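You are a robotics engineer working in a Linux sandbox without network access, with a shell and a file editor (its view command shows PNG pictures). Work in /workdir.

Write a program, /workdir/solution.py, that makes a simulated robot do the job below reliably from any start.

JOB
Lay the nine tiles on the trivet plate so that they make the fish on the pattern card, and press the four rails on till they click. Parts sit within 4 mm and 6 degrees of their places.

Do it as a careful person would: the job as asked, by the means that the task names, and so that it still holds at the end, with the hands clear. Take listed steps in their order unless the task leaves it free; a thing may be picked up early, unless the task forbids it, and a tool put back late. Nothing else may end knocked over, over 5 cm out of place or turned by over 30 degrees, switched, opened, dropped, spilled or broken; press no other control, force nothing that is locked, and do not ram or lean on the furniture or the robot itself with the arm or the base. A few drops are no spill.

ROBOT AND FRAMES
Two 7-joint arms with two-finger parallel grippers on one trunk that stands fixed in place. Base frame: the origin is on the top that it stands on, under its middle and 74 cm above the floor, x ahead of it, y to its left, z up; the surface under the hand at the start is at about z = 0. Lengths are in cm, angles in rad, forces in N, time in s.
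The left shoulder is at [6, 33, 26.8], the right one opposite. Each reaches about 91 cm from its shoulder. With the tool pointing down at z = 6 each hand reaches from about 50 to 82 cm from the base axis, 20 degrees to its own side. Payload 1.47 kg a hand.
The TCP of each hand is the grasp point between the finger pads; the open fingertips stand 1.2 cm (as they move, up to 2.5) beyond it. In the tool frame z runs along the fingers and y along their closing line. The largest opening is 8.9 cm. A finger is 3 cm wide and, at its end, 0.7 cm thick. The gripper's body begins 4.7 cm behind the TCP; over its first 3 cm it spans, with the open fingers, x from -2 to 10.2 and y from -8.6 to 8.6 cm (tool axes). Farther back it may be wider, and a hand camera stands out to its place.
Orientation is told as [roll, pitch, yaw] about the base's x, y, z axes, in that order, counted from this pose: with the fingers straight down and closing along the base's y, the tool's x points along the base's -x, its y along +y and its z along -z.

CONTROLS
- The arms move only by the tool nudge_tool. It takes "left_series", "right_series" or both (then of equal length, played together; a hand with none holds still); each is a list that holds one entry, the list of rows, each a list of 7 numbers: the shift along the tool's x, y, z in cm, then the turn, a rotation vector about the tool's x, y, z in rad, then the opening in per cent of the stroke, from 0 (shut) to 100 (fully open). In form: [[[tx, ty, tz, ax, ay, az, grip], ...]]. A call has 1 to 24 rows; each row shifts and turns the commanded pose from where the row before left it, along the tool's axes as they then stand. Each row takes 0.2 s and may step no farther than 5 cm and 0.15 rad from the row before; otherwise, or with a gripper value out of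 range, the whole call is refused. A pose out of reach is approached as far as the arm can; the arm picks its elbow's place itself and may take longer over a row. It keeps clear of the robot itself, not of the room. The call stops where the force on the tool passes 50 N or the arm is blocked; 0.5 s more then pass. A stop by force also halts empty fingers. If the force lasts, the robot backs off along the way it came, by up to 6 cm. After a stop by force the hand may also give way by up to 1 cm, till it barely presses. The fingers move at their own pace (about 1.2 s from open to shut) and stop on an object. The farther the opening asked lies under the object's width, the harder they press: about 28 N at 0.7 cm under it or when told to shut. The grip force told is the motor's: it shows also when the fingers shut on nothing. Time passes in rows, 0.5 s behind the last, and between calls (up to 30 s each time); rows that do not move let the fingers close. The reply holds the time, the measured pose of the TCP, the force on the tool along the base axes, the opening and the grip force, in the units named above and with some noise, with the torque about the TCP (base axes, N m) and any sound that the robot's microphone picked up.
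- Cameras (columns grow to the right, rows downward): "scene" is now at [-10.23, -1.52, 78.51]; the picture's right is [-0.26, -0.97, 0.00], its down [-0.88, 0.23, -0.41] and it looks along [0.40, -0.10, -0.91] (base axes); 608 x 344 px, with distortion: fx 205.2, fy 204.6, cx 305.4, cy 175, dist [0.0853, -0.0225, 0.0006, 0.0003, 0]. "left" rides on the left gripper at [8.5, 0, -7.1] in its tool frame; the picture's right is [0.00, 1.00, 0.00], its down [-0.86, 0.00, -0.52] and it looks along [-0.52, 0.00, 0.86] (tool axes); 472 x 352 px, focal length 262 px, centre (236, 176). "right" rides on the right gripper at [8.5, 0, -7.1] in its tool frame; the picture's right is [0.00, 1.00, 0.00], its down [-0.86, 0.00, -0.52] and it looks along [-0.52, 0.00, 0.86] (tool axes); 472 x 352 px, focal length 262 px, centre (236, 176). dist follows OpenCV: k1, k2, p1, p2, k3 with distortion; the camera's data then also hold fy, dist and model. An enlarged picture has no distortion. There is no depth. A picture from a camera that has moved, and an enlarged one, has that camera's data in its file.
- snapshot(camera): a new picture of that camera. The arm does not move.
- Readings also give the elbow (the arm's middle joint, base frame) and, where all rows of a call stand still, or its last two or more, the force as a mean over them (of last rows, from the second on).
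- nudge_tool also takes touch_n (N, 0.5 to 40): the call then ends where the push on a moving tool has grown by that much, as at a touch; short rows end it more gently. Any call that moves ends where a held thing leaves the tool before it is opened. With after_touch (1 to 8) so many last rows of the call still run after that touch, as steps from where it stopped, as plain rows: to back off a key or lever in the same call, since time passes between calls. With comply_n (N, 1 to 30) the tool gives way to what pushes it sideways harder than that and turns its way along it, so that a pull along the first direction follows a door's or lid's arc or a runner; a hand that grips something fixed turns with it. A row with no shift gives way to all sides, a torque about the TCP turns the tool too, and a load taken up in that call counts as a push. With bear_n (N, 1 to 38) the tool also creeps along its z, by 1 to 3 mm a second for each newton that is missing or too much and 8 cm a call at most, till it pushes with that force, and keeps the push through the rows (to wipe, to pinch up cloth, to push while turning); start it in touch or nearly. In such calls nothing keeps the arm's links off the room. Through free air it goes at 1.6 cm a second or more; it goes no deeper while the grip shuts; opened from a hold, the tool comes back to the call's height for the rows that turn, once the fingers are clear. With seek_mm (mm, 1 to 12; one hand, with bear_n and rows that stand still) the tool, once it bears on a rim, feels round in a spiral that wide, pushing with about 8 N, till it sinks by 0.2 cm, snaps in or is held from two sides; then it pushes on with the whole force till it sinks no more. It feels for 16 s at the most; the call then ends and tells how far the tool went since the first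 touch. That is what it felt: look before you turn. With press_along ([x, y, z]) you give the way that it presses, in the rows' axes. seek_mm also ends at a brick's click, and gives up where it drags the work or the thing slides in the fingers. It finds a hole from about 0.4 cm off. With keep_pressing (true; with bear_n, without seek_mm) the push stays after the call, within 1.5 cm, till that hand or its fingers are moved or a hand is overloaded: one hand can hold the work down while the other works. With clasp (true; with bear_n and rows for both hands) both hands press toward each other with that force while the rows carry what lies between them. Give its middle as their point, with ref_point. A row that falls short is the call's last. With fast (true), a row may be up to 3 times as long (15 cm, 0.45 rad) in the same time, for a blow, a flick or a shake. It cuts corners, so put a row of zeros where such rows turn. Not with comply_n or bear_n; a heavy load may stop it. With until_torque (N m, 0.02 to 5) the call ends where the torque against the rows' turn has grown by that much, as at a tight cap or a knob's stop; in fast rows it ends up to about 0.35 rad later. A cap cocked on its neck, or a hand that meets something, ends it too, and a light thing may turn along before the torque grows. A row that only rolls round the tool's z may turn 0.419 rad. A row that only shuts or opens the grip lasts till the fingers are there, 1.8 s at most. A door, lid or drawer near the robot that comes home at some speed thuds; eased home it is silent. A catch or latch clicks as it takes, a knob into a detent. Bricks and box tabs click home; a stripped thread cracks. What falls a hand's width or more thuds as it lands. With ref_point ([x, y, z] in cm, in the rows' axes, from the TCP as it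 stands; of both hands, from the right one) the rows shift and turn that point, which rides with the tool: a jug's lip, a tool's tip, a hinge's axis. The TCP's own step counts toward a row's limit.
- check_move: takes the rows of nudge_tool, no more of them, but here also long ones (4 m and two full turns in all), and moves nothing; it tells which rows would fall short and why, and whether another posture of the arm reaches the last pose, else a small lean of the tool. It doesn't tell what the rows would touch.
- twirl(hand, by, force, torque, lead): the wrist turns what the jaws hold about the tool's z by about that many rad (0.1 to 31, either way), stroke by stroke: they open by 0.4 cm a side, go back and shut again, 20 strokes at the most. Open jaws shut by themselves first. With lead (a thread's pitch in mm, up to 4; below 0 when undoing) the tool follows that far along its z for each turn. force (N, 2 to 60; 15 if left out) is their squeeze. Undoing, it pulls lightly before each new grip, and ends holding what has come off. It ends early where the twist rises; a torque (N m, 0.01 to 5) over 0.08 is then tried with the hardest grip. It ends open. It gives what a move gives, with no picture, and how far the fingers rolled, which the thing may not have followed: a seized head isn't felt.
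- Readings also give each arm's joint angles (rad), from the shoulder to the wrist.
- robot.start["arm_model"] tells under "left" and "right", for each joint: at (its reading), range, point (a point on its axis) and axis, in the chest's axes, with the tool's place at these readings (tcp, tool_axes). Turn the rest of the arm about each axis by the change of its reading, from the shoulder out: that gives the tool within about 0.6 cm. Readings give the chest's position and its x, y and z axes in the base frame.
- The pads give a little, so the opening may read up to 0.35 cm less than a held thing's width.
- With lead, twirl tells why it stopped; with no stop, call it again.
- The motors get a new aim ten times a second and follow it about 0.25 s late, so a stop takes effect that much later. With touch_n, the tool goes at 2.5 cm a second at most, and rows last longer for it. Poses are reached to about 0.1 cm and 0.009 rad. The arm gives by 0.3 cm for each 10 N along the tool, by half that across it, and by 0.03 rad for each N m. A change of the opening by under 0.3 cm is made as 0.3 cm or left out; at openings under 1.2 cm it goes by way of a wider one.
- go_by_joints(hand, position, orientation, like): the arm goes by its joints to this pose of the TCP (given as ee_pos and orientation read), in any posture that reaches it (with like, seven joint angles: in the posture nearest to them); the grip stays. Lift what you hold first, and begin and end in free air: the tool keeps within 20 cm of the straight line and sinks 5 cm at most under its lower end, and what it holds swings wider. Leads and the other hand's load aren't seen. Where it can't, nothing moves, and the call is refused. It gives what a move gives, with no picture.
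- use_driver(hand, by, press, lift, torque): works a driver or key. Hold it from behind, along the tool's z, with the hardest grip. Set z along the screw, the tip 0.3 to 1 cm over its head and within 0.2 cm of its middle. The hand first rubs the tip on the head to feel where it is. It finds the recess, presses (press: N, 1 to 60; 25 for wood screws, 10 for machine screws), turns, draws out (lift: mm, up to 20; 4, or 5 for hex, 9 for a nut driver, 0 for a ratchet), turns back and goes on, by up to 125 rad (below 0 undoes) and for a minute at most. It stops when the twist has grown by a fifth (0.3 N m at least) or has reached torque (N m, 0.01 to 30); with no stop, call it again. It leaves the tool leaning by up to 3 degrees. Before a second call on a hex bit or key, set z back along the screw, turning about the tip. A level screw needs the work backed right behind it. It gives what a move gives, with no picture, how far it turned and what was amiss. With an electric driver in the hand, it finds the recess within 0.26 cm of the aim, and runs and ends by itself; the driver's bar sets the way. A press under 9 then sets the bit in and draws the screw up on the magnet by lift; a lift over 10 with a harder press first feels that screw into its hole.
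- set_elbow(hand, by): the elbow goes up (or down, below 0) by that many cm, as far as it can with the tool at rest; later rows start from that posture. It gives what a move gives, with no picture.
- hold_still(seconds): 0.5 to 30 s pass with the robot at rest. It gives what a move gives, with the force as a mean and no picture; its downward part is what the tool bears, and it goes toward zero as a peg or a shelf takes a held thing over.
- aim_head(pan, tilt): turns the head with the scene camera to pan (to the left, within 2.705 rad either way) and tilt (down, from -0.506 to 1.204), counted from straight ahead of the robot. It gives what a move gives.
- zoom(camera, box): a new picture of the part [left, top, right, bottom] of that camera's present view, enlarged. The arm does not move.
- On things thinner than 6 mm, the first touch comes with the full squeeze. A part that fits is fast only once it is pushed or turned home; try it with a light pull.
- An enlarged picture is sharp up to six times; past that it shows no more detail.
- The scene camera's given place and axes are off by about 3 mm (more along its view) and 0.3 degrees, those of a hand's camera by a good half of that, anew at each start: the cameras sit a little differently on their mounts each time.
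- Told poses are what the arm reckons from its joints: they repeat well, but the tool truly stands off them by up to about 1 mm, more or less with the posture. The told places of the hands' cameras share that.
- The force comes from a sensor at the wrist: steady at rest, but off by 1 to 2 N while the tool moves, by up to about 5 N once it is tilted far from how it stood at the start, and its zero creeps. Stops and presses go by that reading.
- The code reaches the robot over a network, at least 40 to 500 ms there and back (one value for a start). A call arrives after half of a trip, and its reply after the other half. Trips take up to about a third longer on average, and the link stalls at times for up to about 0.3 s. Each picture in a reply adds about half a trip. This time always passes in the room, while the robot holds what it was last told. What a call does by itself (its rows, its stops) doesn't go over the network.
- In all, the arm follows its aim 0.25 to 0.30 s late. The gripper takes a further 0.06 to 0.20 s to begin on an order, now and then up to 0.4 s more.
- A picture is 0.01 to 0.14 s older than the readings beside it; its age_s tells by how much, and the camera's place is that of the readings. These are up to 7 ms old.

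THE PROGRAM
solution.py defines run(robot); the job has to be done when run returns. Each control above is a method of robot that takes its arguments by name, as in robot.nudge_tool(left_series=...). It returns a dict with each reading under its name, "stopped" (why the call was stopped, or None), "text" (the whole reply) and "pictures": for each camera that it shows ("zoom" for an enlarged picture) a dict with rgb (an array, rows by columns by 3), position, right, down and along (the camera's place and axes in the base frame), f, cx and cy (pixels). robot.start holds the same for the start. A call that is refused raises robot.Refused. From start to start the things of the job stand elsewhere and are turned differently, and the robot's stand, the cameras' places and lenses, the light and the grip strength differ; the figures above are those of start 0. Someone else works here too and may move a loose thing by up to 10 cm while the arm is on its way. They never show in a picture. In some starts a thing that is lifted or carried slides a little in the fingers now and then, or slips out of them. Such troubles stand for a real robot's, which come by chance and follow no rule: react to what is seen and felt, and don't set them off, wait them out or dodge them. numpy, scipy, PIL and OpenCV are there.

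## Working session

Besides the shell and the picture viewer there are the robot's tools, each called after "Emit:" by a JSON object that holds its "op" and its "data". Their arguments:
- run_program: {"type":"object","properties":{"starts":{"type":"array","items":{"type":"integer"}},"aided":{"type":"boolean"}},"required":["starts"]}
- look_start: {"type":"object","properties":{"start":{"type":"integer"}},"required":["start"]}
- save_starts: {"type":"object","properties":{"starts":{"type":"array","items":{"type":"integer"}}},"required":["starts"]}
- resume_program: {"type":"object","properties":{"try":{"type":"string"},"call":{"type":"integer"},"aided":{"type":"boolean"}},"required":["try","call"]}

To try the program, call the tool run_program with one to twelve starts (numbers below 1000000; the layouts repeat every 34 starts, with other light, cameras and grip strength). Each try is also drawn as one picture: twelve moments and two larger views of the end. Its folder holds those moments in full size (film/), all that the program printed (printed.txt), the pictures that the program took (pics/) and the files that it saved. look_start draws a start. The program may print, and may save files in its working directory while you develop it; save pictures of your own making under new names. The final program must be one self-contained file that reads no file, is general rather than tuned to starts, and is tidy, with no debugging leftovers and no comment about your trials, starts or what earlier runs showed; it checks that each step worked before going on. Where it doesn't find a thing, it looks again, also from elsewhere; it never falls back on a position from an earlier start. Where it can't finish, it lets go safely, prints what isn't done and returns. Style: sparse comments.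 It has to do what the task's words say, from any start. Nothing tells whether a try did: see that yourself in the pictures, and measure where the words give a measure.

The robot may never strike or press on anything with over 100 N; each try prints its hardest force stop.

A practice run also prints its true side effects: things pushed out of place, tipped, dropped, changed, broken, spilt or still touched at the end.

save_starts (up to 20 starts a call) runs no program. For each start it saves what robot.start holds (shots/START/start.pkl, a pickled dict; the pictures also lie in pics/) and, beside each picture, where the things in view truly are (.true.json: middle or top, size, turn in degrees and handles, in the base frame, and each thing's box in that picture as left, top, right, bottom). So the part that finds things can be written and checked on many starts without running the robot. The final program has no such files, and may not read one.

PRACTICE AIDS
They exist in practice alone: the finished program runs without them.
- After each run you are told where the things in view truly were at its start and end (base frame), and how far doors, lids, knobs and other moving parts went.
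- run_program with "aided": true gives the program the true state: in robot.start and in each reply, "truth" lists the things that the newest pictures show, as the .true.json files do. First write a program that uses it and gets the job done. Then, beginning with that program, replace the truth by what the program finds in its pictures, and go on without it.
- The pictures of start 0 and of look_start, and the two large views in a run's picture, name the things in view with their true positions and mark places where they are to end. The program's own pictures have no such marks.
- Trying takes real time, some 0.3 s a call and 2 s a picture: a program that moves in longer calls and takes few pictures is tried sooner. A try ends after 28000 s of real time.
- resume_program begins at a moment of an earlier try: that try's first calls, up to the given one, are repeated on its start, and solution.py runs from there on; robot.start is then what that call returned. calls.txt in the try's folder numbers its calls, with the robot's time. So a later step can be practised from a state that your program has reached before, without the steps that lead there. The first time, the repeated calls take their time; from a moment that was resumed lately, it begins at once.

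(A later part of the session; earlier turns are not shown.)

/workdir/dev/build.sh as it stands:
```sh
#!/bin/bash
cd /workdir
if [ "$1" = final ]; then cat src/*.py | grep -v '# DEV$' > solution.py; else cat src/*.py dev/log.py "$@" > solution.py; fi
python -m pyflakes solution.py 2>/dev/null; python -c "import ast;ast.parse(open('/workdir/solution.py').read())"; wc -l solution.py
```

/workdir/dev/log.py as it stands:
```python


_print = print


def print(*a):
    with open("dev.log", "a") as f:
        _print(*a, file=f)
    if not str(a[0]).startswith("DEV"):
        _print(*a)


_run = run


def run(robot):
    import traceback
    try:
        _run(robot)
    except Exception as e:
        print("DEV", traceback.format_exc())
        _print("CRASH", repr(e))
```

```bash
cd /workdir && dev/build.sh final && python dev/unused.py; grep -c DEV solution.py; wc solution.py; sed -n 1,480p solution.py
```

```text
2218 solution.py
once: []
undefined: set()
max line 140
0
  2218  13664 113302 solution.py
"""Lays the nine tiles on the trivet plate after the pattern card and presses the four rails on."""
import contextlib
import heapq
import itertools
from collections import Counter, namedtuple

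import cv2
import numpy as np
from scipy import ndimage
from scipy.optimize import least_squares
from scipy.spatial import ConvexHull
from scipy.spatial.transform import Rotation

HANDS = ("left", "right")
DOWN = np.diag([-1.0, 1.0, -1.0])
UP = np.array([0.0, 0.0, 1.0])
STROKE, FINGER_HALF = 8.89, 1.5
CAMERA_AT = np.array([8.5, 0.0, -7.1])
CAMERA_TILT = 0.543

# Balls over the links: which frame, along the link, along the joint's axis, radius.
LINK_BALLS = [(0, -7, 0, 5.2), (0, 0, 1.5, 5.8), (1, 0, 7.5, 5.6), (1, 6, 7.5, 5.4), (1, 13, 7, 5.2), (1, 14, 1, 5.2),
              (1, 19, 0, 5.2), (1, 25, 0, 5.4), (2, 0, -1.5, 5.6), (4, 0, -8.0, 5.2), (3, -31, -7.5, 5.2),
              (3, -26, -4, 5.4), (3, -20, 0, 4.8), (3, -14, 0, 4.6), (5, -8, 3, 5.0), (5, 0, 5.5, 4.8),
              (5, 0, -1, 5.2), (6, 0, 0, 5.0)]
LINK_RADII = np.array([b[3] for b in LINK_BALLS])

CARD_LEAN = np.radians(30)
CARD_FOOT, CARD_HALF, CARD_TOP, CARD_BACK = -9.9, 21.0, 27.0, 10.0
CARD_PICTURE, CARD_SCALE = (-7.5, 14.0), 1.15
BORDER, FACE_SCALE = 7.06, 0.993
PATTERN_SCALE, PATTERN_HALF = 25, 195
SQUARE = np.array([(-1, -1), (1, -1), (1, 1), (-1, 1)], float)
TABLE_LOW, TABLE_HIGH = (-25, -85), (95, 85)

LEVEL, RAISED, ANYHOW = [0, 1, 5], [0, 1, 2, 5], [0, 1, 2, 3, 4, 5]

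THICKNESS, TILE_SIDE, PITCH = 1.2, 5.0, 5.1
CELLS = np.array([(x, y) for y in (1, 0, -1) for x in (-1, 0, 1)], float)
PLATE_HALF, PLATE_TOP, PIN_LINE = 9.8, 0.9, 8.75
LAID_TOP = PLATE_TOP + THICKNESS
RAIL_WIDTH, HOLE_RADIUS = 2.1, 0.35
RAIL_HALF, RAIL_HOLES = (7.65, 9.8), (5.05, 6.05)
PINS = np.vstack([SQUARE * (PIN_LINE, RAIL_HOLES[0]), SQUARE * (RAIL_HOLES[1], PIN_LINE)])


def wrap(a):
    return (a + np.pi) % (2 * np.pi) - np.pi


def unit(a):
    return np.array([np.cos(a), np.sin(a)])


def turn2(a):
    return np.array([[np.cos(a), -np.sin(a)], [np.sin(a), np.cos(a)]])


def turn3(a):
    return Rotation.from_rotvec([0, 0, a]).as_matrix()


def compose(a, b):
    """Planar pose b, given in the frame a, in the frame that a is given in."""
    return np.r_[a[:2] + turn2(a[2]) @ np.asarray(b[:2]), wrap(a[2] + b[2])]


def relative(a, b):
    return np.r_[turn2(-a[2]) @ (np.asarray(b[:2]) - a[:2]), wrap(b[2] - a[2])]


def tool_axes(yaw, pitch=0.0):
    """Tool axes for a yaw about the vertical and a pitch about the closing line."""
    yaw, pitch = np.broadcast_arrays(yaw, pitch)
    angles = np.stack([pitch.ravel(), yaw.ravel()], 1)
    return (Rotation.from_euler("yz", angles).as_matrix() @ DOWN).reshape(yaw.shape + (3, 3))


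def tip_length(opening):
    """How far the fingertips stand beyond the TCP."""
    return float(np.interp(opening, [0, 0.8, 2.1, 3.6, 5.0, 6.2, 7.6, 8.9],
                           [2.44, 2.48, 2.51, 2.45, 2.27, 2.05, 1.69, 1.19]))


def box_distance(d):
    return np.linalg.norm(np.maximum(d, 0), axis=-1) + np.minimum(d.max(-1), 0)


def segment_distance(points, a, b):
    ab = b - a
    t = np.clip((points - a) @ ab / max(ab @ ab, 1e-9), 0, 1)
    return np.linalg.norm(points - a - t[..., None] * ab, axis=-1)


def gripper_balls(opening):
    """Balls (x, y, z, radius) in the tool frame that cover the gripper and its camera."""
    knuckle = np.interp(opening, [0, 2.7, 5.5, 8.9], [5.2, 6.5, 7.6, 8.7])
    knuckle_z = np.interp(opening, [0, 2.7, 5.5, 8.9], [-4.0, -4.6, -5.4, -6.9])
    tip = tip_length(opening)
    balls = [(9.4, 0, -8.1, 2.3), (6.2, 0, -10.5, 1.0), (-4.2, 0, -9.0, 1.9), (-4.2, 0, -10.8, 1.9),
             (0, 0, -16.5, 4.1), (0, 0, -19.5, 4.3), (0, 0, -24.0, 4.8), (0, 0, -27.0, 4.8), (0, -4.2, -16.7, 1.5)]
    for s in (-1, 1):
        balls += [(0, s * (knuckle - 0.9), knuckle_z, 1.2), (0, s * (opening / 2 + 1.0), tip - 4.0, 1.7),
                  (0, s * (opening / 2 + 0.5), tip - 1.4, 1.5), (0, s * 2.0, -9.0, 3.3), (0, s * 1.3, -13.0, 3.8)]
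        balls += [(x, s * y, -5.9, 1.4) for x in (-1.5, 1.5) for y in (1.3, 3.8)]
    return np.array(balls, float)


class Arm:
    """Kinematics of one arm, for many postures at once."""

    def __init__(self, start, hand):
        model = start["arm_model"][hand]
        chest, origin = np.array(start["chest axes"]).T, np.array(start["chest position"])
        self.zero = np.array(model["at"])
        self.low, self.high = np.array(model["range"]).T
        self.points = np.array(model["point"]) @ chest.T + origin
        axes = np.array(model["axis"]) @ chest.T
        self.axes = axes / np.linalg.norm(axes, axis=1)[:, None]
        self.cross = np.array([np.cross(np.eye(3), a) for a in self.axes])
        self.tcp = chest @ model["tcp"] + origin
        self.tool = Rotation.from_matrix(chest @ np.array(model["tool_axes"]).T).as_matrix()
        self.base = self.points[0, :2]
        self.sense = np.sign(self.axes[0, 2])

    def forward(self, q):
        q = np.atleast_2d(q)
        d = (q - self.zero)[..., None, None]
        steps = np.eye(3) + np.sin(d) * self.cross + (1 - np.cos(d)) * (self.cross @ self.cross)
        R, t = np.tile(np.eye(3), (len(q), 1, 1)), np.zeros((len(q), 3))
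        points, axes = np.empty((2, len(q), 7, 3))
        for i in range(7):
            points[:, i], axes[:, i] = R @ self.points[i] + t, R @ self.axes[i]
            R = R @ steps[:, i]
            t = points[:, i] - R @ self.points[i]
        return R @ self.tcp + t, R @ self.tool, points, axes

    def inverse(self, q, p, R, rounds):
        """Least joint motion from q toward the poses; also tells which were reached."""
        for k in range(rounds + 1):
            at, axes_now, points, axes = self.forward(q)
            turn = Rotation.from_matrix(R @ axes_now.transpose(0, 2, 1)).as_rotvec()
            error = np.concatenate([(p - at) / 30, turn], 1)
            if k == rounds or np.abs(error).max() < 5e-4:
                return q, np.abs(error).max(1) < 4e-3
            J = np.concatenate([np.cross(axes, at[:, None] - points) / 30, axes], 2)
            JJ = J.transpose(0, 2, 1) @ J + 5e-4 * np.eye(6)
            dq = (J @ np.linalg.solve(JJ, error[..., None]))[..., 0]
            dq *= np.minimum(1, 0.5 / (np.abs(dq).max(1, keepdims=True) + 1e-9))
            q = np.clip(q + dq, self.low + 0.03, self.high - 0.03)

    def postures(self, p, R):
        """Distinct postures that reach a pose."""
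        offset = p[:2] - self.base
        azimuth = self.sense * np.arctan2(offset[1], offset[0])
        lean = np.interp(np.linalg.norm(offset), [25, 45, 75], [-0.4, 0.2, 1.0])
        seeds = [(azimuth, lean, 0, 2.0, 0, 1.0, 0)]
        seeds += [(azimuth + s * u, side, -s * u, 2.0, 0, 1.0, 0) for s in (-1, 1)
                  for u, side in ((0.4, lean), (0.8, lean), (0.5, 0.6), (1.0, 0.5), (1.0, 1.0), (1.5, 0.4), (1.5, 0.9))]
        q = np.array(seeds, float)
        q[:, 0] = np.clip(wrap(q[:, 0]), -3, 3)
        twist = self.forward(q)[1].transpose(0, 2, 1) @ R
        roll = np.arctan2(twist[:, 1, 0] - twist[:, 0, 1], twist[:, 0, 0] + twist[:, 1, 1])
        q[:, 6] = roll * np.sign(self.axes[6] @ self.tool[:, 2])
        other = q[np.abs(q[:, 6]) > 2.0] * [1, 1, 1, 1, 1, 1, -1]
        q, reached = self.inverse(np.vstack([q, other]), p, R, 25)
        found = []
        for one in q[reached]:
            if all(np.abs(one - f).max() > 0.2 for f in found):
                found.append(one)
        return np.array(found).reshape(-1, 7)

    def strain(self, q):
        """Grows toward the joints' ends, with a swung elbow and with a stretched arm."""
        margin = np.minimum(q - self.low, self.high - q)
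        return (8 * np.maximum(0.3 - margin, 0).sum(-1) + 0.8 * np.abs(q[..., 4])
                + 0.15 * np.abs(q[..., 2]) + 7 * np.maximum(1.0 - q[..., 3], 0))

    def balls(self, q):
        """Centres of the balls that cover the links (radii in LINK_BALLS), and the tool's pose."""
        p, R, points, axes = self.forward(q)
        upper = self.sense * axes[:, 2]
        fore = self.sense * axes[:, 4]
        frames = ((points[:, 0], np.broadcast_to(UP, p.shape), axes[:, 1]), (points[:, 0], upper, axes[:, 1]),
                  (points[:, 3], upper, axes[:, 3]), (points[:, 4], fore, axes[:, 3]),
                  (points[:, 3], fore, axes[:, 3]), (points[:, 4], fore, axes[:, 5]),
                  (p - 24.7 * R[:, :, 2], -R[:, :, 2], axes[:, 5]))
        centres = [frames[k][0] + along * frames[k][1] + self.sense * side * frames[k][2]
                   for k, along, side, _ in LINK_BALLS]
        return np.stack(centres, 1), p, R


class Room:
    """What the arms have to keep clear of: the card, the wall behind it, the camera post and each other."""

    def __init__(self, start):
        self.arms = {h: Arm(start, h) for h in HANDS}
        self.joints = {h: np.array(start[h + "_joint angles"]) for h in HANDS}
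        self.card = self.rest = None

    def place_card(self, card):
        self.card = card
        self.rest = self.rest or {h: self.resting_posture(h) for h in HANDS}

    def card_distance(self, points):
        local = (points[..., :2] - self.card[:2]) @ turn2(self.card[2])
        front = (CARD_FOOT - local[..., 1]) * np.cos(CARD_LEAN) + points[..., 2] * np.sin(CARD_LEAN)
        face = np.maximum(front, points[..., 2] - CARD_TOP)
        card = box_distance(np.stack([face, np.abs(local[..., 0]) - CARD_HALF], -1))
        wall = CARD_BACK - 0.08 * np.abs(local[..., 0]) - local[..., 1]
        return np.minimum(card, wall)

    @staticmethod
    def post_distance(points):
        foot = box_distance(np.stack([np.linalg.norm(points[..., :2], axis=-1) - 5.0, points[..., 2] - 4.2], -1))
        bracket = box_distance(np.abs(points - [-3.1, 0, 8.9]) - [10.8, 2.7, 1.2])
        neck = segment_distance(points, np.array([0, 0, 5.0]), np.array([0, 0, 6.0])) - 3.5
        pole = segment_distance(points, np.array([0, 0, 10.0]), np.array([-16.0, 0, 72])) - 2.2
        head = np.linalg.norm(points - [-14, 0, 78], axis=-1) - 10
        return np.minimum.reduce([foot, bracket, neck, pole, head])

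    def fixed_distance(self, points):
        columns = [segment_distance(points, np.r_[arm.base, 0], np.r_[arm.base, 20]) - 6.2 for arm in self.arms.values()]
        return np.minimum.reduce([self.card_distance(points), self.post_distance(points), *columns])

    def body_balls(self, hand, q, opening):
        links, p, R = self.arms[hand].balls(q)
        balls = gripper_balls(opening)
        tool = p[:, None] + balls[:, :3] @ R.transpose(0, 2, 1)
        return np.concatenate([links, tool], 1), np.r_[LINK_RADII, balls[:, 3]]

    def clearance(self, hand, q, opening, others):
        """Free space round the arm in each posture: to the room, and to the robot itself with the other arm so posed."""
        points, radii = self.body_balls(hand, q, opening)
        links, upper = len(LINK_RADII), 8
        room = (points[:, :links + 1, 2] - radii[:links + 1] - 1).min(1)
        slack = np.where(np.arange(len(radii)) < links, 1.5, 0)
        room = np.minimum(room, (self.card_distance(points) - radii - slack).min(1))
        body = self.post_distance(points)
        for h, arm in self.arms.items():
            column = segment_distance(points, np.r_[arm.base, 0], np.r_[arm.base, 20]) - 4.8
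            if h == hand:
                column[:, :upper] = np.inf
                gaps = np.linalg.norm(points[:, links - 4:, None] - points[:, None, :upper], axis=-1)
                column[:, links - 4:] = np.minimum(column[:, links - 4:], (gaps - LINK_RADII[:upper]).min(-1))
            else:
                centres, sizes = self.body_balls(h, others[h], STROKE)
                squares = (points ** 2).sum(-1)[..., None] + (centres[0] ** 2).sum(-1) - 2 * points @ centres[0].T
                column = np.minimum(column, (np.sqrt(np.maximum(squares, 0)) - sizes).min(-1))
            body = np.minimum(body, column)
        return room, (body - radii).min(1)

    def resting_posture(self, hand):
        """Hand held high and out of the way: swung round to the back, or leaning back where the wall stands close."""
        arm = self.arms[hand]
        side = np.sign(arm.base[1])
        swung = [(first, -0.2, arm.sense * side * azimuth - first, 0.7, 0, np.pi - 0.9, 1.5)
                 for first in np.linspace(-2.8, 2.8, 29) for azimuth in np.arange(1.0, 2.7, 0.2)]
        leaning = [(-arm.sense * side * azimuth, -0.8, 0, 1.6, 0, np.pi - 0.8, 1.5) for azimuth in np.arange(0, 1.5, 0.15)]
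        q = np.array([posture for posture in swung if abs(posture[2]) < 2.8] + leaning)
        working = np.array([-arm.sense * side * 0.9, 0, 0, 1.6, 0, np.pi - 1.6, 0])
        way = np.linspace(working, q, 8)[2:]
        points, radii = self.body_balls(hand, way.reshape(-1, 7), STROKE)
        wall = (self.card_distance(points) - radii).min(1).reshape(len(way), -1)
        bulge = (points[-len(q):, 3, :2] - arm.base) @ unit(-side * 0.9)
        cost = (np.maximum(10 - wall[-1], 0) + 5 * np.maximum(4 - wall.min(0), 0) + np.abs(q[:, 0] + q[:, 2])
                + np.where(q[:, 1] < -0.5, 6, np.maximum(bulge, -5) + 0.5 * np.abs(q[:, [0, 2]]).sum(1)))
        return q[cost.argmin()]


class View:
    """A picture with its camera; `mount` corrects a hand camera's place, in the tool's axes."""

    def __init__(self, picture, tool=None, opening=None, mount=None):
        self.rgb = np.asarray(picture["rgb"], np.float32)
        self.told = (np.array(picture["position"], float),
                     Rotation.from_matrix([picture["right"], picture["down"], picture["along"]]).as_matrix())
        self.position, self.axes = self.told
        self.f = picture["f"]
        self.centre = np.array([picture["cx"], picture["cy"]]) - 0.5
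        self.tool = tool
        soft = cv2.GaussianBlur(self.rgb, (0, 0), 0.6) + 4
        self.blue = np.log(soft[..., 2] / soft[..., 0])
        self.red = soft[..., 0]
        self.light = soft.mean(2)
        self.cool = 1.55 * soft[..., 2] - soft[..., 0]
        self.open = np.ones(self.red.shape, np.float32)
        self.open[:2] = self.open[-2:] = self.open[:, :2] = self.open[:, -2:] = 0
        if tool is not None:
            self.remount(mount)
            self.hide_fingers(opening)

    def remount(self, mount):
        R = self.tool[1]
        self.position = self.told[0] + R @ mount[:3]
        self.axes = self.told[1] @ Rotation.from_rotvec(-R @ mount[3:]).as_matrix()

    def hide(self, corners):
        outline = cv2.convexHull(np.clip(self.project(corners), -5000, 5000).astype(np.int32))
        cv2.fillConvexPoly(self.open, outline, 0)

    def hide_fingers(self, opening):
        p, R = self.tool
        tip, inner = tip_length(opening), opening / 2 - 0.15
        for s in (-1, 1):
            for x, y, z in (((-1.7, 1.7), (inner, inner + 1.0), (tip + 0.15, tip - 1.2)),
                            ((-1.7, 1.7), (inner, inner + 1.6), (tip - 0.9, tip - 4.0)),
                            ((-1.8, 1.8), (inner - 0.2, inner + 2.6), (tip - 3.3, -4.7))):
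                self.hide(p + np.array(list(itertools.product(x, s * np.array(y), z))) @ R.T)

    def project(self, points):
        local = (points - self.position) @ self.axes.T
        return self.f * local[..., :2] / np.maximum(local[..., 2:], 1e-2) + self.centre

    def on_level(self, pixels, z):
        flat = (np.asarray(pixels, float) - self.centre) / self.f
        rays = np.concatenate([flat, np.ones_like(flat[..., :1])], -1) @ self.axes
        return self.position + rays * ((z - self.position[2]) / np.minimum(rays[..., 2], -1e-3))[..., None]

    def sample(self, image, points):
        return pick_pixels(image, self.project(points))

    def sees(self, points):
        return self.sample(self.open, points) > 0.99

    def pixel_size(self, point):
        ray = point - self.position
        return abs(ray @ self.axes[2]) / self.f

    def plan_view(self, z, scale, centre, half):
        """Pixels that show a square of the level z from above, and the places they stand for."""
        steps = np.arange(-int(half * scale), int(half * scale) + 1) / scale
        places = np.stack(np.meshgrid(centre[0] + steps, centre[1] + steps), -1)
        return np.clip(self.project(at_height(places, z)), -99, 9999).astype(np.float32), places

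    def footprint(self):
        """Middle and half size of a square of the table that holds what the picture shows."""
        h, w = self.red.shape
        corners = np.clip(self.on_level([(0, 0), (w, 0), (0, h), (w, h)], 0)[:, :2], TABLE_LOW, TABLE_HIGH)
        return (corners.min(0) + corners.max(0)) / 2, np.ptp(corners, axis=0).max() / 2


def at_height(places, z):
    places = np.asarray(places, float)
    return np.concatenate([places, np.broadcast_to(z, places.shape[:-1])[..., None]], -1)


def placed(pose, points):
    """Points of a thing (x, y and height) in the base frame, for its planar pose."""
    return points @ turn3(pose[2]).T + [pose[0], pose[1], 0]


def flat_pose(centre, axes):
    return np.r_[centre[:2], np.arctan2(axes[1, 0], axes[0, 0])]


def displaced(centre, axes, free, x):
    """A frame moved along and turned about its own axes; `free` tells which of those six x holds."""
    full = np.zeros(6)
    full[free] = x
    return centre + axes @ full[:3], axes @ Rotation.from_rotvec(full[3:] / 2.5).as_matrix()


def pick_pixels(image, pixels):
    return ndimage.map_coordinates(image, [pixels[..., 1], pixels[..., 0]], order=1)


def remap(image, pixels):
    return cv2.remap(image, pixels, None, cv2.INTER_LINEAR)


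def find_edges(view, image, points, normals, reach, least):
    """Where the image rises most steeply along each normal: pixels, their directions and which were found."""
    pixels = view.project(points)
    ways = view.project(points + 0.01 * normals) - pixels
    along = view.project(points + 0.01 * np.cross(normals, UP)) - pixels
    across = along[:, ::-1] * [1, -1] / (np.linalg.norm(along, axis=1, keepdims=True) + 1e-9)
    across *= np.sign((across * ways).sum(1, keepdims=True))
    span = np.maximum(reach * np.abs((across * ways).sum(1)) / 0.01, 2.0)
    half = int(min(np.percentile(span, 90), 40) * 2) + 3
    steps = np.arange(-half, half + 1) / 2
    line = pixels[:, None] + steps[:, None] * across[:, None]
    side = across[:, None, ::-1] * [1, -1]
    profile = sum(pick_pixels(image, line + k * side) for k in (-1, 0, 1)) / 3
    slope = ndimage.gaussian_filter1d(profile, 1.6, axis=1, order=1, mode="nearest") * 2
    usable = ndimage.minimum_filter1d(pick_pixels(view.open, line), 9, axis=1) > 0.99
    peaks = (slope[:, 1:-1] >= slope[:, :-2]) & (slope[:, 1:-1] > slope[:, 2:])
    peaks &= usable[:, 1:-1] & (np.abs(steps[1:-1]) <= span[:, None])
    k = (slope[:, 1:-1] * peaks).argmax(1) + 1
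    rows = np.arange(len(k))
    a, b, c = slope[rows, k - 1], slope[rows, k], slope[rows, k + 1]
    offset = steps[k] + 0.25 * (a - c) / np.minimum(a - 2 * b + c, -1e-9)
    return pixels + offset[:, None] * across, across, peaks[rows, k - 1] & (b > least)


def edge_misfit(view, points, found):
    pixels, across, good = found
    return ((view.project(points[good]) - pixels[good]) * across[good]).sum(1)


def box_outline(view, pose, half, heights, spacing):
    """Points and normals of an upright box's outline against what lies round it, in the box's own frame."""
    eye = relative(pose, np.r_[view.position[:2], 0])
    points, normals = [], []
    for axis, sign in itertools.product((0, 1), (-1, 1)):
        run = half[1 - axis] - 0.3
        side = np.zeros((max(int(2 * run / spacing), 5), 3))
        side[:, axis], side[:, 1 - axis] = sign * half[axis], np.linspace(-run, run, len(side))
        side[:, 2] = heights[0] if sign * eye[axis] > half[axis] else heights[1]
        points.append(side)
        normals.append(np.tile(sign * np.eye(3)[axis], (len(side), 1)))
    return np.vstack(points), np.vstack(normals)


def card_point(card, x, up):
    """A point of the card's face, from its picture's middle, in the sizes of the real trivet."""
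    slope = CARD_PICTURE[1] + CARD_SCALE * np.asarray(up, float)
    local = np.stack(np.broadcast_arrays(CARD_PICTURE[0] + CARD_SCALE * np.asarray(x, float),
                                         CARD_FOOT + slope * np.sin(CARD_LEAN), slope * np.cos(CARD_LEAN)), -1)
    return placed(card, local)


def find_card(view):
    """The card's pose and the corners of its blue picture in the view, or None."""
    level = max(0.35, 0.5 * np.percentile(view.blue, 99.5))
    gap = 2 * int(view.f / 250) + 3
    mask = cv2.morphologyEx((view.blue > level).astype(np.uint8), cv2.MORPH_CLOSE, np.ones((gap, gap), np.uint8))
    model = card_point(np.zeros(3), *(1.5 * PITCH * SQUARE).T)
    best = None
    for contour in cv2.findContours(mask, cv2.RETR_EXTERNAL, cv2.CHAIN_APPROX_SIMPLE)[0]:
        hull = cv2.convexHull(contour)
        if cv2.contourArea(hull) < (10 * view.f / 100) ** 2 or len(hull) < 4:
            continue
        quad = cv2.approxPolyN(hull.astype(np.float32), 4).reshape(4, 2)
        for order, k in itertools.product((1, -1), range(4)):
            corners = np.roll(quad[::order], k, 0)
            seen = view.on_level(corners, model[:, 2])[:, :2]
            a, b = (model[:, :2] - model[:, :2].mean(0)) @ [1, 1j], (seen - seen.mean(0)) @ [1, 1j]
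            yaw = np.angle(b @ a.conj())
            if np.abs(a * np.exp(1j * yaw) - b).max() > 5:
                continue
            fit = least_squares(lambda x: (view.project(placed(x, model)) - corners).ravel(),
                                np.r_[seen.mean(0) - turn2(yaw) @ model[:, :2].mean(0), yaw])
            error = np.abs(fit.fun).max() * view.pixel_size(np.r_[seen.mean(0), 12])
            if error < 2.5 and (best is None or error < best[0]):
                best = error, fit.x, corners
    return best and best[1:]


def read_pattern(view, corners):
    """The card's picture seen square on: 0 for the glaze, 1 for the scratched lines. None if it isn't whole."""
    def mapped(H, places):
        return cv2.perspectiveTransform(places.reshape(1, -1, 2), H).reshape(places.shape)

    H = cv2.getPerspectiveTransform(np.float32(1.5 * PITCH * SQUARE), np.float32(corners))
    run = np.linspace(-6.5, 6.5, 40)
    for reach in (0.4, 0.25, 0.25):
        steps = np.linspace(-reach, reach, 41)
        lines = []
        for k in range(4):
            side = np.stack(np.broadcast_arrays(run[:, None], -BORDER + steps), -1) @ turn2(k * np.pi / 2).T
            profile = pick_pixels(view.red, mapped(H, side))
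            weight = np.maximum(profile - (profile.min(1) + profile.max(1))[:, None] / 2, 0) + 1e-6
            ridge = (side * weight[..., None]).sum(1) / weight.sum(1)[:, None]
            dx, dy, x, y = cv2.fitLine(np.float32(ridge), cv2.DIST_L1, 0, 1e-3, 1e-3).ravel()
            if np.percentile(np.abs((ridge - [x, y]) @ [-dy, dx]), 85) > 0.08 and reach < 0.3:
                return None
            lines.append(np.cross([x, y, 1], [x + dx, y + dy, 1]))
        meets = np.array([np.cross(lines[k - 1], lines[k]) for k in range(4)], float)
        H = cv2.getPerspectiveTransform(np.float32(BORDER * SQUARE), np.float32(mapped(H, meets[:, :2] / meets[:, 2:])))
    steps = np.arange(-PATTERN_HALF, PATTERN_HALF + 1) / PATTERN_SCALE
    pixels = mapped(H, np.stack(np.meshgrid(steps, steps), -1)).astype(np.float32)
    red = cv2.remap(view.rgb[..., 0], pixels, None, cv2.INTER_CUBIC)
    low, high = np.percentile(red, [25, 90])
    return np.clip((red - low) / (high - low), -0.1, 1.2)


class TileFinder:
    """Finds and tells the tiles by the nine fields of the card's picture."""
    SCALE, ANGLES = 5, np.radians(np.arange(0, 360, 10))
```

```bash
cd /workdir && sed -n 480,1000p solution.py
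```

```text
    SCALE, ANGLES = 5, np.radians(np.arange(0, 360, 10))

    def __init__(self, pattern):
        steps = np.arange(-2.36 * PATTERN_SCALE, 2.36 * PATTERN_SCALE + 1) / PATTERN_SCALE
        self.inner = np.stack(np.meshgrid(steps, steps), -1)
        self.faces = [pick_pixels(pattern, (self.inner + PITCH * cell) * PATTERN_SCALE + PATTERN_HALF) for cell in CELLS]
        self.radius = int(3.4 * self.SCALE)
        steps = np.arange(-self.radius, self.radius + 1) / self.SCALE
        window = np.stack(np.meshgrid(steps, steps), -1).reshape(-1, 2)
        local = np.array([window @ turn2(a) for a in self.ANGLES])
        self.masks = (np.abs(local).max(-1) < 2.3).astype(np.float32)
        shapes = np.array([pick_pixels(self.blurred(k, 0.17), (local + 2.36) * PATTERN_SCALE) for k in range(9)])
        shapes = (shapes - ((shapes * self.masks).sum(-1) / self.masks.sum(-1))[..., None]) * self.masks
        self.shapes = (shapes / np.linalg.norm(shapes, axis=-1, keepdims=True)).astype(np.float32)

    def blurred(self, tile, sigma):
        return ndimage.gaussian_filter(self.faces[tile], sigma * PATTERN_SCALE, mode="nearest")

    def guesses(self, view, place, z, reach, tiles):
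        """The best coarse pose near a place for each of the tiles, best first."""
        pixels, places = view.plan_view(z, self.SCALE, place, reach + self.radius / self.SCALE)
        blur = np.sqrt(max((0.17 / view.pixel_size(np.r_[place, z])) ** 2 - 1, 0.1))
        tone = remap(cv2.GaussianBlur(100 * np.exp(-np.maximum(view.blue, -0.3)), (0, 0), blur), pixels)
        size = 2 * self.radius + 1
        patches = np.lib.stride_tricks.sliding_window_view(tone, (size, size)).reshape(-1, size * size)
        spread = patches ** 2 @ self.masks.T - (patches @ self.masks.T) ** 2 / self.masks.sum(1)
        spread = np.sqrt(np.maximum(spread, 0) + 25 * self.masks.sum(1))
        middles = places[self.radius:-self.radius, self.radius:-self.radius].reshape(-1, 2)
        found = []
        for tile in tiles:
            scores = patches @ self.shapes[tile].T / spread
            for _ in range(1 if len(tiles) > 1 else 4):
                i, a = np.unravel_index(scores.argmax(), scores.shape)
                found.append((scores[i, a], tile, np.r_[middles[i], wrap(self.ANGLES[a])]))
                scores[np.linalg.norm(middles - middles[i], axis=1) < 1.5] = 0
        return sorted(found, key=lambda g: -g[0])

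    def fit(self, view, tile, centre, axes, free, blurs=(0.2, 0.0)):
        """Fits a tile's face, moving the `free` ones of x, y, z and the turns about them. Gives centre, axes, match."""
        pixel = view.pixel_size(centre)
        flat = FACE_SCALE * self.inner[::2, ::2].reshape(-1, 2)
        match = 0.0
        for blur in blurs:
            sigma = max(blur, 0.06, pixel)
            face = self.blurred(tile, np.sqrt(sigma ** 2 - 0.05 ** 2))[::2, ::2].ravel()
            image = cv2.GaussianBlur(view.red, (0, 0), np.sqrt(max((sigma / pixel) ** 2 - 1, 0.05)))
            keep = view.sees(centre + flat @ axes[:, :2].T) & (np.abs(flat).max(1) < 2.5 - min(2 * sigma, 0.3))
            if keep.mean() < 0.4:
                return centre, axes, 0.0
            shading = np.c_[np.ones(len(flat)), flat, flat ** 2, flat.prod(1)]
            basis = np.linalg.qr(np.c_[shading, face[:, None] * shading[:, :3]][keep])[0]

            def seen(x):
                c, R = displaced(centre, axes, free, x)
                return view.sample(image, c + flat[keep] @ R[:, :2].T)

            def unshaded(values):
                return values - basis[:, :6] @ (basis[:, :6].T @ values)

            def misfit(x):
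                detail = unshaded(seen(x))
                return (detail - basis @ (basis.T @ detail)) / (detail.std() + 0.01)

            x = descend(misfit, np.zeros(len(free)), 0.01, 0.3)
            a, b = unshaded(np.log(seen(x) + 20)), unshaded(np.log(face[keep] + 0.45))
            match = a @ b / (np.sqrt((a @ a) * (b @ b)) + 1e-6) if a.std() > 0.02 else 0.0
            centre, axes = displaced(centre, axes, free, x)
        return centre, axes, match

    def near(self, view, place, reach):
        """The tile that lies near a place, as (tile, centre, axes, match), or None."""
        fits = [(tile, *self.fit(view, tile, np.r_[pose[:2], THICKNESS], turn3(pose[2]), LEVEL))
                for score, tile, pose in self.guesses(view, place, THICKNESS, reach, range(9))[:3] if score > 0.5]
        if fits and max(f[3] for f in fits) < 0.93:
            raised = [(tile, *self.fit(view, tile, centre, axes, ANYHOW, (0.3, 0.15, 0.0)))
                      for tile, centre, axes, match in fits if match > 0.3]
            fits += [f for f in raised if 0.9 < f[1][2] < 4.5 and f[2][2, 2] > 0.8 and f[3] > 0.9]
        return max((f for f in fits if f[3] > 0.9), key=lambda f: f[3], default=None)

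    def search(self, view, tile, place, reach, hints=()):
        """One tile, also where it leans or lies on others, as (centre, axes, match), or None."""
        guesses = [(score, np.r_[pose[:2], top], turn3(pose[2])) for top in (THICKNESS, LAID_TOP, 3.1, 4.3)
                   for score, _, pose in self.guesses(view, place, top, reach, [tile]) if score > 0.35]
        best = None, None, 0.89
        for centre, axes in [*hints, *(guess[1:] for guess in sorted(guesses, key=lambda guess: -guess[0])[:8])]:
            fit = self.fit(view, tile, centre, axes, ANYHOW, (0.3, 0.15, 0.0))
            if 0.4 < fit[0][2] < 5.5 and fit[1][2, 2] > 0.7 and fit[2] > best[2]:
                best = fit
            if best[2] > 0.93:
                break
        return None if best[0] is None else best

    def all(self, view):
        pixels, places = view.plan_view(THICKNESS, 4, *view.footprint())
        mask = ((remap(view.blue, pixels) > 0.3) & (remap(view.open, pixels) > 0.99)).astype(np.uint8)
        labels, _ = ndimage.label(cv2.morphologyEx(mask, cv2.MORPH_CLOSE, np.ones((5, 5), np.uint8)))
        found = []
        for k, box in enumerate(ndimage.find_objects(labels), 1):
            spots = places[box][labels[box] == k]
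            if len(spots) < 5 or np.ptp(spots, axis=0).max() > 15:
                continue
            for _ in range(3):
                for _, centre, axes, _ in found:
                    middle = view.on_level(view.project(centre), THICKNESS)[:2]
                    spots = spots[np.abs((spots - middle) @ axes[:2, :2]).max(1) > 3.2]
                if len(spots) < 5:
                    break
                hit = self.near(view, spots.mean(0), 3.4)
                if hit is None or any(hit[0] == f[0] for f in found):
                    break
                found.append(hit)
        return found


def descend(misfit, x, probe, stride, rounds=12):
    """Gauss-Newton with a bounded step."""
    for _ in range(rounds):
        r = misfit(x)
        J = np.array([(misfit(x + d) - misfit(x - d)) / (2 * probe) for d in probe * np.eye(len(x))]).T
        step = np.linalg.lstsq(J.T @ J + 1e-6 * np.eye(len(x)), -J.T @ r, rcond=None)[0]
        x = x + step * min(1, stride / (np.abs(step).max() + 1e-12))
        if np.abs(step).max() < 0.001:
            break
    return x


def hole_rims(kind):
    """Points round a rail's two holes, in its own frame with the top at zero, and their normals."""
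    normals = at_height(unit(np.linspace(0, 2 * np.pi, 16, endpoint=False)).T, 0)
    points = [HOLE_RADIUS * normals + [s * RAIL_HOLES[kind], 0, 0] for s in (-1, 1)]
    return np.vstack(points), np.vstack([normals, normals])


def fit_rail(view, kind, centre, axes, free, reach=0.5):
    """Fits a rail's top by its outline and holes, as TileFinder.fit does a tile's. Gives centre, axes, match."""
    rims, rim_normals = hole_rims(kind)
    for span in (reach, 0.2, 0.12):
        outline, normals = box_outline(view, flat_pose(centre, axes), (RAIL_HALF[kind], RAIL_WIDTH / 2), (-THICKNESS, 0), 0.5)
        sides = find_edges(view, view.cool, centre + outline @ axes.T, normals @ axes.T, span, 2.5)
        holes = find_edges(view, view.red, centre + rims @ axes.T, rim_normals @ axes.T, min(span, 0.3), 4)
        if holes[2].sum() < 8:
            return centre, axes, 0.0

        def misfit(x):
            c, R = displaced(centre, axes, free, x)
            return np.r_[0.3 * edge_misfit(view, c + outline @ R.T, sides), edge_misfit(view, c + rims @ R.T, holes), x]

        x = least_squares(misfit, np.zeros(len(free)), loss="cauchy", f_scale=0.5).x
        centre, axes = displaced(centre, axes, free, x)
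    close = np.abs(edge_misfit(view, centre + rims @ axes.T, holes)) < max(0.8, 0.06 / view.pixel_size(centre))
    return centre, axes, close.sum() / len(rims)


def find_rails(view, top=THICKNESS):
    """Rails at about a height, as (kind, centre, axes), told by their two holes in a strip of darker wood."""
    scale = 7
    pixels, places = view.plan_view(top, scale, *view.footprint())
    blur = max(0.08 / view.pixel_size(np.r_[view.footprint()[0], top]), 0.3)
    light = np.log(remap(cv2.GaussianBlur(view.light, (0, 0), blur), pixels) + 1)
    xx, xy, yy = (ndimage.gaussian_filter(light, 0.25 * scale, order=o) for o in ((0, 2), (1, 1), (2, 0)))
    pits = (0.25 * scale) ** 2 * (xx + yy - np.hypot(xx - yy, 2 * xy)) / 2
    brown = cv2.blur(remap(view.blue, pixels), (9, 9)) < -0.3
    peaks = (pits > 0.08) & (pits == ndimage.maximum_filter(pits, 9)) & brown & (remap(view.open, pixels) > 0.99)
    spots = places[peaks][np.argsort(-pits[peaks])][:40]
    found, used = [], set()
    for j, i in ((j, i) for j in range(len(spots)) for i in range(j)):
        along = spots[j] - spots[i]
        kind = int(np.linalg.norm(along) / 2 > np.mean(RAIL_HOLES))
        if abs(np.linalg.norm(along) / 2 - RAIL_HOLES[kind]) > 0.3 or used & {i, j}:
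            continue
        pose = np.r_[spots[i] + along / 2, np.arctan2(along[1], along[0])]
        run = np.linspace(-1, 1, 25) * (RAIL_HALF[kind] - 0.5)
        strips = placed(pose, np.stack(np.broadcast_arrays(run, np.array([[0.55], [-0.55], [2.1], [-2.1]]), top), -1))
        seen, blue = view.sees(strips), view.sample(view.blue, strips)
        if seen.all(0).sum() < 10:
            continue
        blue = blue[:, seen.all(0)]
        wood = np.median(blue[:2])
        even = wood < -0.35 and np.percentile(np.abs(blue[:2] - wood), 85) < 0.2
        if even and np.percentile(blue[2:].max(0), 20) > wood + 0.12 and np.median(blue[2:].min(0)) > wood - 0.08:
            centre, axes, match = fit_rail(view, kind, np.r_[pose[:2], top], turn3(pose[2]), LEVEL)
            if match > 0.4:
                found.append((kind, centre, axes))
                used |= {i, j}
    return found


def fit_rail_on_edge(view, kind, centre, axes, free):
    """As fit_rail, for a rail that stands on a narrow side and so shows no holes from above."""
    for span in (0.7, 0.3, 0.2):
        outline, normals = box_outline(view, flat_pose(centre, axes), (RAIL_HALF[kind], THICKNESS / 2), (-RAIL_WIDTH, 0), 0.5)
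        sides = find_edges(view, view.cool, centre + outline @ axes.T, normals @ axes.T, span, 2.0)

        def misfit(x):
            c, R = displaced(centre, axes, free, x)
            return np.r_[edge_misfit(view, c + outline @ R.T, sides), x]

        x = least_squares(misfit, np.zeros(len(free)), loss="cauchy", f_scale=1.0).x
        centre, axes = displaced(centre, axes, free, x)
    close = normals[sides[2]][np.abs(edge_misfit(view, centre + outline @ axes.T, sides)) < 1.5]
    ends = (close[:, 0] > 0).any() + (close[:, 0] < 0).any()
    return centre, axes, min((close[:, 1] > 0).sum(), (close[:, 1] < 0).sum()) / (normals[:, 1] > 0).sum() * (ends > 0)


def find_rails_on_edge(view, kind):
    """Rails of a kind that stand on a narrow side, as (centre, axes)."""
    scale = 5
    pixels, places = view.plan_view(1.5, scale, *view.footprint())
    blue, seen = remap(view.blue, pixels), remap(view.open, pixels) > 0.99
    wood = seen & (blue < -0.2)
    if wood.sum() < 200:
        return []
    found = []
    for darker in (0.16, 0.26):
        mask = np.uint8(seen & (blue < np.median(blue[wood]) - darker))
        labels, _ = ndimage.label(cv2.morphologyEx(mask, cv2.MORPH_OPEN, np.ones((3, 3), np.uint8)))
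        for k, box in enumerate(ndimage.find_objects(labels), 1):
            middle, size, angle = cv2.minAreaRect(np.float32(places[box][labels[box] == k]))
            if abs(max(size) - 2 * RAIL_HALF[kind] - 0.8) > 2 or min(size) > 4:
                continue
            pixel, axes = view.project(np.r_[middle, 1.5]), turn3(np.radians(angle) + np.pi / 2 * (size[1] > size[0]))
            fits = [fit_rail_on_edge(view, kind, view.on_level(pixel, under + 1.5) + 0.6 * UP, axes, RAISED)
                    for under in (0, LAID_TOP)]
            centre, axes, match = max(fits, key=lambda f: f[2])
            if match > 0.75 and 1.6 < centre[2] < 4.7 and all(np.linalg.norm(centre - f[0]) > 1 for f in found):
                found.append((centre, axes))
    return found


def plate_edges(view, pose, reach):
    points, normals = box_outline(view, pose, (PLATE_HALF, PLATE_HALF), (0, PLATE_TOP), 0.3)
    keep = (np.abs(points[:, 0]) > 2.9) | (points[:, 1] < 0)
    points, normals = points[keep], normals[keep]
    world, ways = placed(pose, points), normals @ turn3(pose[2]).T
    found = find_edges(view, np.sqrt(view.red), world, ways, reach, 0.4)
    inside, outside = (pick_pixels(view.blue, found[0] + k * found[1]) for k in (-4, 4))
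    steep = ((world - view.position) * ways).sum(1) < 1.7 * view.position[2]
    return points, normals, (*found[:2], found[2] & steep & (outside < inside - 0.12) & (inside > -0.35))


def fit_plate(view, pose, reach=0.6):
    """Fits the plate's outline. Gives the pose and how many points bear it out along its x and y."""
    start = pose
    for span in (reach, min(reach, 0.4), 0.15):
        points, normals, found = plate_edges(view, pose, span)
        if found[2].sum() < 12:
            return start, np.zeros(2)
        weight = np.where(points[found[2], 2] > 0, 1, 0.5)

        def misfit(x):
            return np.r_[weight * edge_misfit(view, placed(x, points), found), 0.3 * (x - start) * [1, 1, 10]]

        pose = least_squares(misfit, pose, loss="cauchy", f_scale=0.7 + 3 * span, x_scale=[1, 1, 0.1]).x
    close = np.abs(edge_misfit(view, placed(pose, points), found)) < 1.0
    return pose, np.abs(normals[found[2]][close, :2]).sum(0)


def shows_plate(view, pose):
    """Whether the plate's edges lie near that pose, both along and across it."""
    _, normals, found = plate_edges(view, pose, 0.6)
    return np.abs(normals[found[2], :2]).sum(0).min() > 30


def shows_bare(view, plate, seat):
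    """Whether the plate's face, which is greyer than the table, shows where a rail's top should be."""
    line = placed(compose(plate, seat * [0.94, 0.94, 1]), at_height(np.linspace((-7, 0), (7, 0), 29), LAID_TOP))
    table = placed(plate, at_height(15 * unit(np.linspace(0, 2 * np.pi, 60)).T, 0))
    line, table = (view.sample(view.blue, points[view.sees(points)]) for points in (line, table))
    return (line > np.median(table) + 0.06).sum() > 8


def count_pins(view, pose):
    pins = placed(pose, at_height(PINS, 1.5))
    return (view.sees(pins) & (view.sample(ndimage.minimum_filter(view.blue, 7), pins) < -1.15)).sum()


def register(view, pose, marks, pixels, edge_weight, slack):
    """The plate's pose by its edges and by marks on it; corrects the camera's height and tilt to suit."""
    centre, axes = np.r_[pose[:2], LAID_TOP], turn3(pose[2])
    points, _, found = plate_edges(view, pose, 0.25)
    weight = edge_weight * np.where(points[found[2], 2] > 0, 1, 0.4)

    def misfit(x):
        c, R = displaced(centre, axes, ANYHOW, x)
        errors = np.r_[edge_misfit(view, c + (points - LAID_TOP * UP) @ R.T, found),
                       (view.project(c + (marks - LAID_TOP * UP) @ R.T) - pixels).ravel()]
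        softened = np.sign(errors) * np.sqrt(np.log1p((errors / 0.8) ** 2))
        return np.r_[softened * np.r_[weight, np.ones(pixels.size)], x / [slack, slack, 0.12, 0.012, 0.012, 0.3 * slack]]

    c, R = displaced(centre, axes, ANYHOW, least_squares(misfit, np.zeros(6), x_scale=0.01).x)
    pose = flat_pose(c, R)
    back = turn3(pose[2]) @ R.T
    view.position, view.axes = np.r_[c[:2], LAID_TOP] + back @ (view.position - c), view.axes @ back.T
    return pose


def fit_mount(views, poses):
    """How a hand's camera sits on its mount, from its views of the plate. Gives that and the plate's pose."""
    spread = np.r_[0.2, 0.2, 0.25, [0.004] * 3]

    def misfit(x, edges, scatter):
        errors = [x[:6] / spread, x[9:] / 0.04]
        for view, (points, _, found), slack in zip(views, edges, x[9:].reshape(-1, 3)):
            view.remount(x[:6])
            pixels = edge_misfit(view, placed(x[6:9], points) + slack, found)
            errors.append(0.5 * scatter * np.tanh(pixels / scatter) * np.where(points[found[2], 2] > 0, 1, 0.4))
        return np.concatenate(errors)

    x = np.r_[np.zeros(6), poses[-1], np.zeros(3 * len(views))]
    for reach, scatter in ((1.0, 12), (0.5, 3), (0.3, 1)):
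        edges = [plate_edges(view, pose, reach) for view, pose in zip(views, poses)]
        x = least_squares(misfit, x, x_scale="jac", args=(edges, scatter)).x
        poses = [x[6:9]] * len(views)
    return x[:6], x[6:9]


def find_plate(view):
    """The plate as (pose, whether its tab was made out), or None."""
    scale = 2
    pixels, places = view.plan_view(PLATE_TOP, scale, *view.footprint())
    seen = remap(view.open, pixels) > 0.99
    blue, light = remap(view.blue, pixels), remap(view.light, pixels)
    wood = seen & (blue < -0.2) & (blue > -0.85)
    if wood.sum() < 200:
        return None
    bright, tone = np.median(light[wood]), np.median(blue[wood])
    wood = seen & (np.abs(blue - tone) < 0.15) & (light > 0.55 * bright)
    dark = seen & (blue > tone + 0.2) & (blue < tone + 0.75) & (light < 0.62 * bright)
    cover = (dark | (seen & (blue > 0.5))).astype(np.float32) - wood
    steps = np.arange(-17 * scale, 17 * scale + 1) / scale
    window = np.stack(np.meshgrid(steps, steps), -1)
    best = (0,)
    for yaw in np.radians(np.arange(0, 90, 4)):
        extent = np.abs(window @ turn2(yaw)).max(-1)
        inside, ring = (extent < PLATE_HALF) & (extent > 6.5), (extent > PLATE_HALF + 0.3) & (extent < PLATE_HALF + 2)
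        within = cv2.filter2D(cover, -1, np.float32(inside / inside.sum()), borderType=cv2.BORDER_CONSTANT)
        around = cv2.filter2D(np.float32(wood) - dark, -1, np.float32(ring / ring.sum()), borderType=cv2.BORDER_CONSTANT)
        score = np.maximum(within, 0) * np.maximum(around, 0)
        best = max(best, (score.max(), yaw, tuple(places.reshape(-1, 2)[score.argmax()])))
    if best[0] < 0.2:
        return None
    pose, support = fit_plate(view, np.r_[best[2], best[1]], 1.2)
    if support.min() < 12:
        return None
    tab = np.array([(x, PLATE_HALF + y, PLATE_TOP) for x in (-1.5, -1.2, 1.2, 1.5) for y in (1.3, 2.0, 2.7)])
    evidence = []
    for k in range(4):
        spots = (placed(pose + [0, 0, k * np.pi / 2], tab)[:, :2] - places[0, 0]) * scale
        evidence.append(pick_pixels(np.float32(dark) - wood, spots).mean())
    order = np.argsort(evidence)[::-1]
    pose[2] = wrap(pose[2] + order[0] * np.pi / 2)
    return pose, evidence[order[1]] < -0.3 and evidence[order[0]] > evidence[order[1]] + 0.5 or (
        evidence[order[0]] > 0.7 and evidence[order[1]] < 0.2)


class Setback(Exception):
    """A step did not work out; the caller may try it another way."""


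class Rig:
    """The robot's controls, with poses as arrays and moves checked against the room."""

    def __init__(self, robot):
        self.robot = robot
        self.room = Room(robot.start)
        self.state = dict(robot.start)
        self.reply = robot.start
        self.grip = {h: 100.0 for h in HANDS}
        self.mount = {h: np.zeros(6) for h in HANDS}
        self.head = None
        self.heard_click = False
        self.random = np.random.default_rng(0)

    def call(self, name, **arguments):
        try:
            self.reply = getattr(self.robot, name)(**arguments)
        except self.robot.Refused as refusal:
            raise Setback(f"{name} refused: {refusal}") from None
        self.state.update(self.reply)
        self.heard_click |= any(sound in str(self.reply.get("heard")) for sound in ("snap", "click"))
        for h in HANDS:
            self.room.joints[h] = np.array(self.state[h + "_joint angles"])
        return self.reply

    def pose(self, hand):
        R = Rotation.from_euler("xyz", self.state[hand + "_orientation"]).as_matrix() @ DOWN
        return np.array(self.state[hand + "_ee_pos"]), R

    def opening(self, hand):
        return self.state[hand + "_opening"]

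    def rows(self, hand, poses, step, turn=0.14):
        p, R = self.pose(hand)
        rows = []
        for goal, axes in poses:
            twist = Rotation.from_matrix(R.T @ axes).as_rotvec()
            n = int(np.ceil(max(np.linalg.norm(goal - p) / step, np.linalg.norm(twist) / turn, 1e-6)))
            for _ in range(n):
                rows.append([*map(float, R.T @ (goal - p) / n), *map(float, twist / n), self.grip[hand]])
                R = R @ Rotation.from_rotvec(twist / n).as_matrix()
            p = goal
        return rows

    def nudge(self, hand, rows, **options):
        """Plays the rows; returns why they were stopped, if they were."""
        for i in range(0, len(rows), 24):
            if self.call("nudge_tool", **{hand + "_series": [rows[i:i + 24]]}, **options)["stopped"]:
                return self.reply["stopped"]
        return None

    def glide(self, hand, poses, step=4.0, **options):
        return self.nudge(hand, self.rows(hand, poses, step), **options)

    def shift(self, hand, by, step=4.0, **options):
        p, R = self.pose(hand)
        return self.glide(hand, [(p + by, R)], step, **options)

    def set_opening(self, hand, opening):
        grip = float(np.clip(100 * opening / STROKE, 0, 100))
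        if grip != self.grip[hand] or abs(self.opening(hand) - opening) > 0.3:
            self.grip[hand] = grip
            self.nudge(hand, [[0, 0, 0, 0, 0, 0, grip]])

    def travel(self, hand, goal):
        """Goes by the joints to a posture, on a way that is clear."""
        arm = self.room.arms[hand]
        for _ in range(3):
            start, rest = self.room.joints[hand], self.room.rest[hand]
            way = self.find_way(hand, start, goal)
            if way is None:
                out, back = self.find_way(hand, start, rest), self.find_way(hand, rest, goal)
                if out is None or back is None:
                    raise Setback(f"no clear way for the {hand} arm")
                way = out + back[1:]
            for q in [q for a, b in zip(way, way[1:]) for q in self.split_leg(arm, a, b)]:
                self.go(hand, q)
                joints = arm.forward([q, self.room.joints[hand]])[2]
                if np.abs(joints[0] - joints[1]).max() > 4 and q is not goal:
                    break
            else:
                return
        raise Setback(f"the {hand} arm does not keep to its way")

    def go(self, hand, q, halvings=2):
        """One leg by the joints; where that is refused, by halves, and at last in a straight line."""
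        arm, start = self.room.arms[hand], self.room.joints[hand]
        p, R = (v[0] for v in arm.forward(q)[:2])
        angles = Rotation.from_matrix(R @ DOWN).as_euler("xyz")
        try:
            self.call("go_by_joints", hand=hand, position=p.tolist(), orientation=angles.tolist(), like=q.tolist())
        except Setback:
            end, reached = arm.inverse(start[None], p, R, 15)
            if halvings:
                for part_way in ((start + q) / 2, q):
                    self.go(hand, part_way, halvings - 1)
            elif reached[0] and np.min(self.room.clearance(hand, np.linspace(start, end[0], 8), self.opening(hand), self.room.joints)) > 1:
                self.glide(hand, [(p, R)], 2.0)
            else:
                raise
        if self.reply["stopped"] or np.linalg.norm(self.pose(hand)[0] - p) > 1.5:
            raise Setback(f"the {hand} arm was held up: {self.reply['stopped']}")

    def split_leg(self, arm, a, b):
        t = np.linspace(0, 1, 9)[:, None]
        p = arm.forward(a + t * (b - a))[0]
        if segment_distance(p, p[0], p[-1]).max() < 12 and p[:, 2].min() > min(p[0, 2], p[-1, 2]) - 3:
            return [b]
        return self.split_leg(arm, a, (a + b) / 2) + self.split_leg(arm, (a + b) / 2, b)

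    def waypoints(self, arm, ends, count, scatter):
        """Postures to go by: the ends raised, and scattered ones with the tool hanging down."""
        p, R = arm.forward(ends)[:2]
        raised, lifted = arm.inverse(np.tile(ends, (2, 1)), np.r_[p + 10 * UP, p + 24 * UP], np.r_[R, R], 15)
        q = ends[0] + self.random.uniform(-0.1, 1.1, (count, 7)) * (ends[1] - ends[0]) + self.random.normal(0, scatter, (count, 7))
        q = np.clip(q - self.random.uniform(0, 0.6, (count, 1)) * np.eye(7)[1], arm.low + 0.1, arm.high - 0.1)
        p, R = arm.forward(q)[:2]
        yaws = np.arctan2(-R[:, 1, 0] - R[:, 0, 1], R[:, 1, 1] - R[:, 0, 0])
        q, reached = arm.inverse(q, np.c_[p[:, :2], np.clip(p[:, 2], 18, 55)], tool_axes(yaws), 12)
        return np.r_[raised[lifted], q[reached]]

    def find_way(self, hand, start, goal):
        """Postures with clear straight legs between them, or None."""
        arm, opening = self.room.arms[hand], self.opening(hand)

        def leeway(q):
            """Room, room to the robot itself, height, the wrist's distance from the first axis, and the tool's hang."""
            at, axes, points, _ = arm.forward(q)
            wrist = np.linalg.norm(points[:, 5, :2] - arm.base, axis=1)
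            return np.stack([*self.room.clearance(hand, q, opening, self.room.joints), at[:, 2], wrist, -axes[:, 2, 2]], 1)

        def clear(a, b):
            return (leeway(np.linspace(a, b, 4 + int(np.abs(b - a).max() / 0.05))) > needs).all()

        ends = np.array([start, goal])
        needs = np.minimum((3, 2, 9, 9, 0.5), leeway(ends).min(0) - (0.3, 0.3, 0.7, 0.5, 0.1))
        if clear(start, goal):
            return [start, goal]
        for count, scatter in ((30, 0.3), (150, 0.35), (600, 0.5), (1500, 0.8)):
            nodes = self.waypoints(arm, ends, count, scatter)
            nodes = np.r_[ends, nodes[(leeway(nodes) > needs + (0.5, 0.5, 0, 2, 0)).all(1)]]
            apart = np.linalg.norm((nodes[:, None] - nodes) * (1, 1, 1, 1, 0.7, 0.7, 0.3), axis=-1)
            queue, done = [(0, 0, [0])], set()
            while queue:
                _, length, way = heapq.heappop(queue)
                i = way[-1]
                if i in done or len(way) > 1 and not clear(nodes[way[-2]], nodes[i]):
                    continue
                if i == 1:
                    return [*nodes[way[:-1]], goal]
                done.add(i)
                for j in {1, *np.argsort(apart[i])[:16].tolist()} - done:
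                    heapq.heappush(queue, (length + apart[i, j] + 1.3 * apart[j, 1], length + apart[i, j] + 0.4, way + [j]))

    def best_posture(self, hand, poses, margin, opening, drop):
        """The easiest posture for any of the poses that is clear there and so much lower, as (cost, posture)."""
        arm = self.room.arms[hand]
        q = np.vstack([arm.postures(p, R) for p, R in poses])
        if not len(q):
            return np.inf, None
        at, axes = arm.forward(q)[:2]
        low, reached = arm.inverse(q, at - drop * UP, axes, 8)
```

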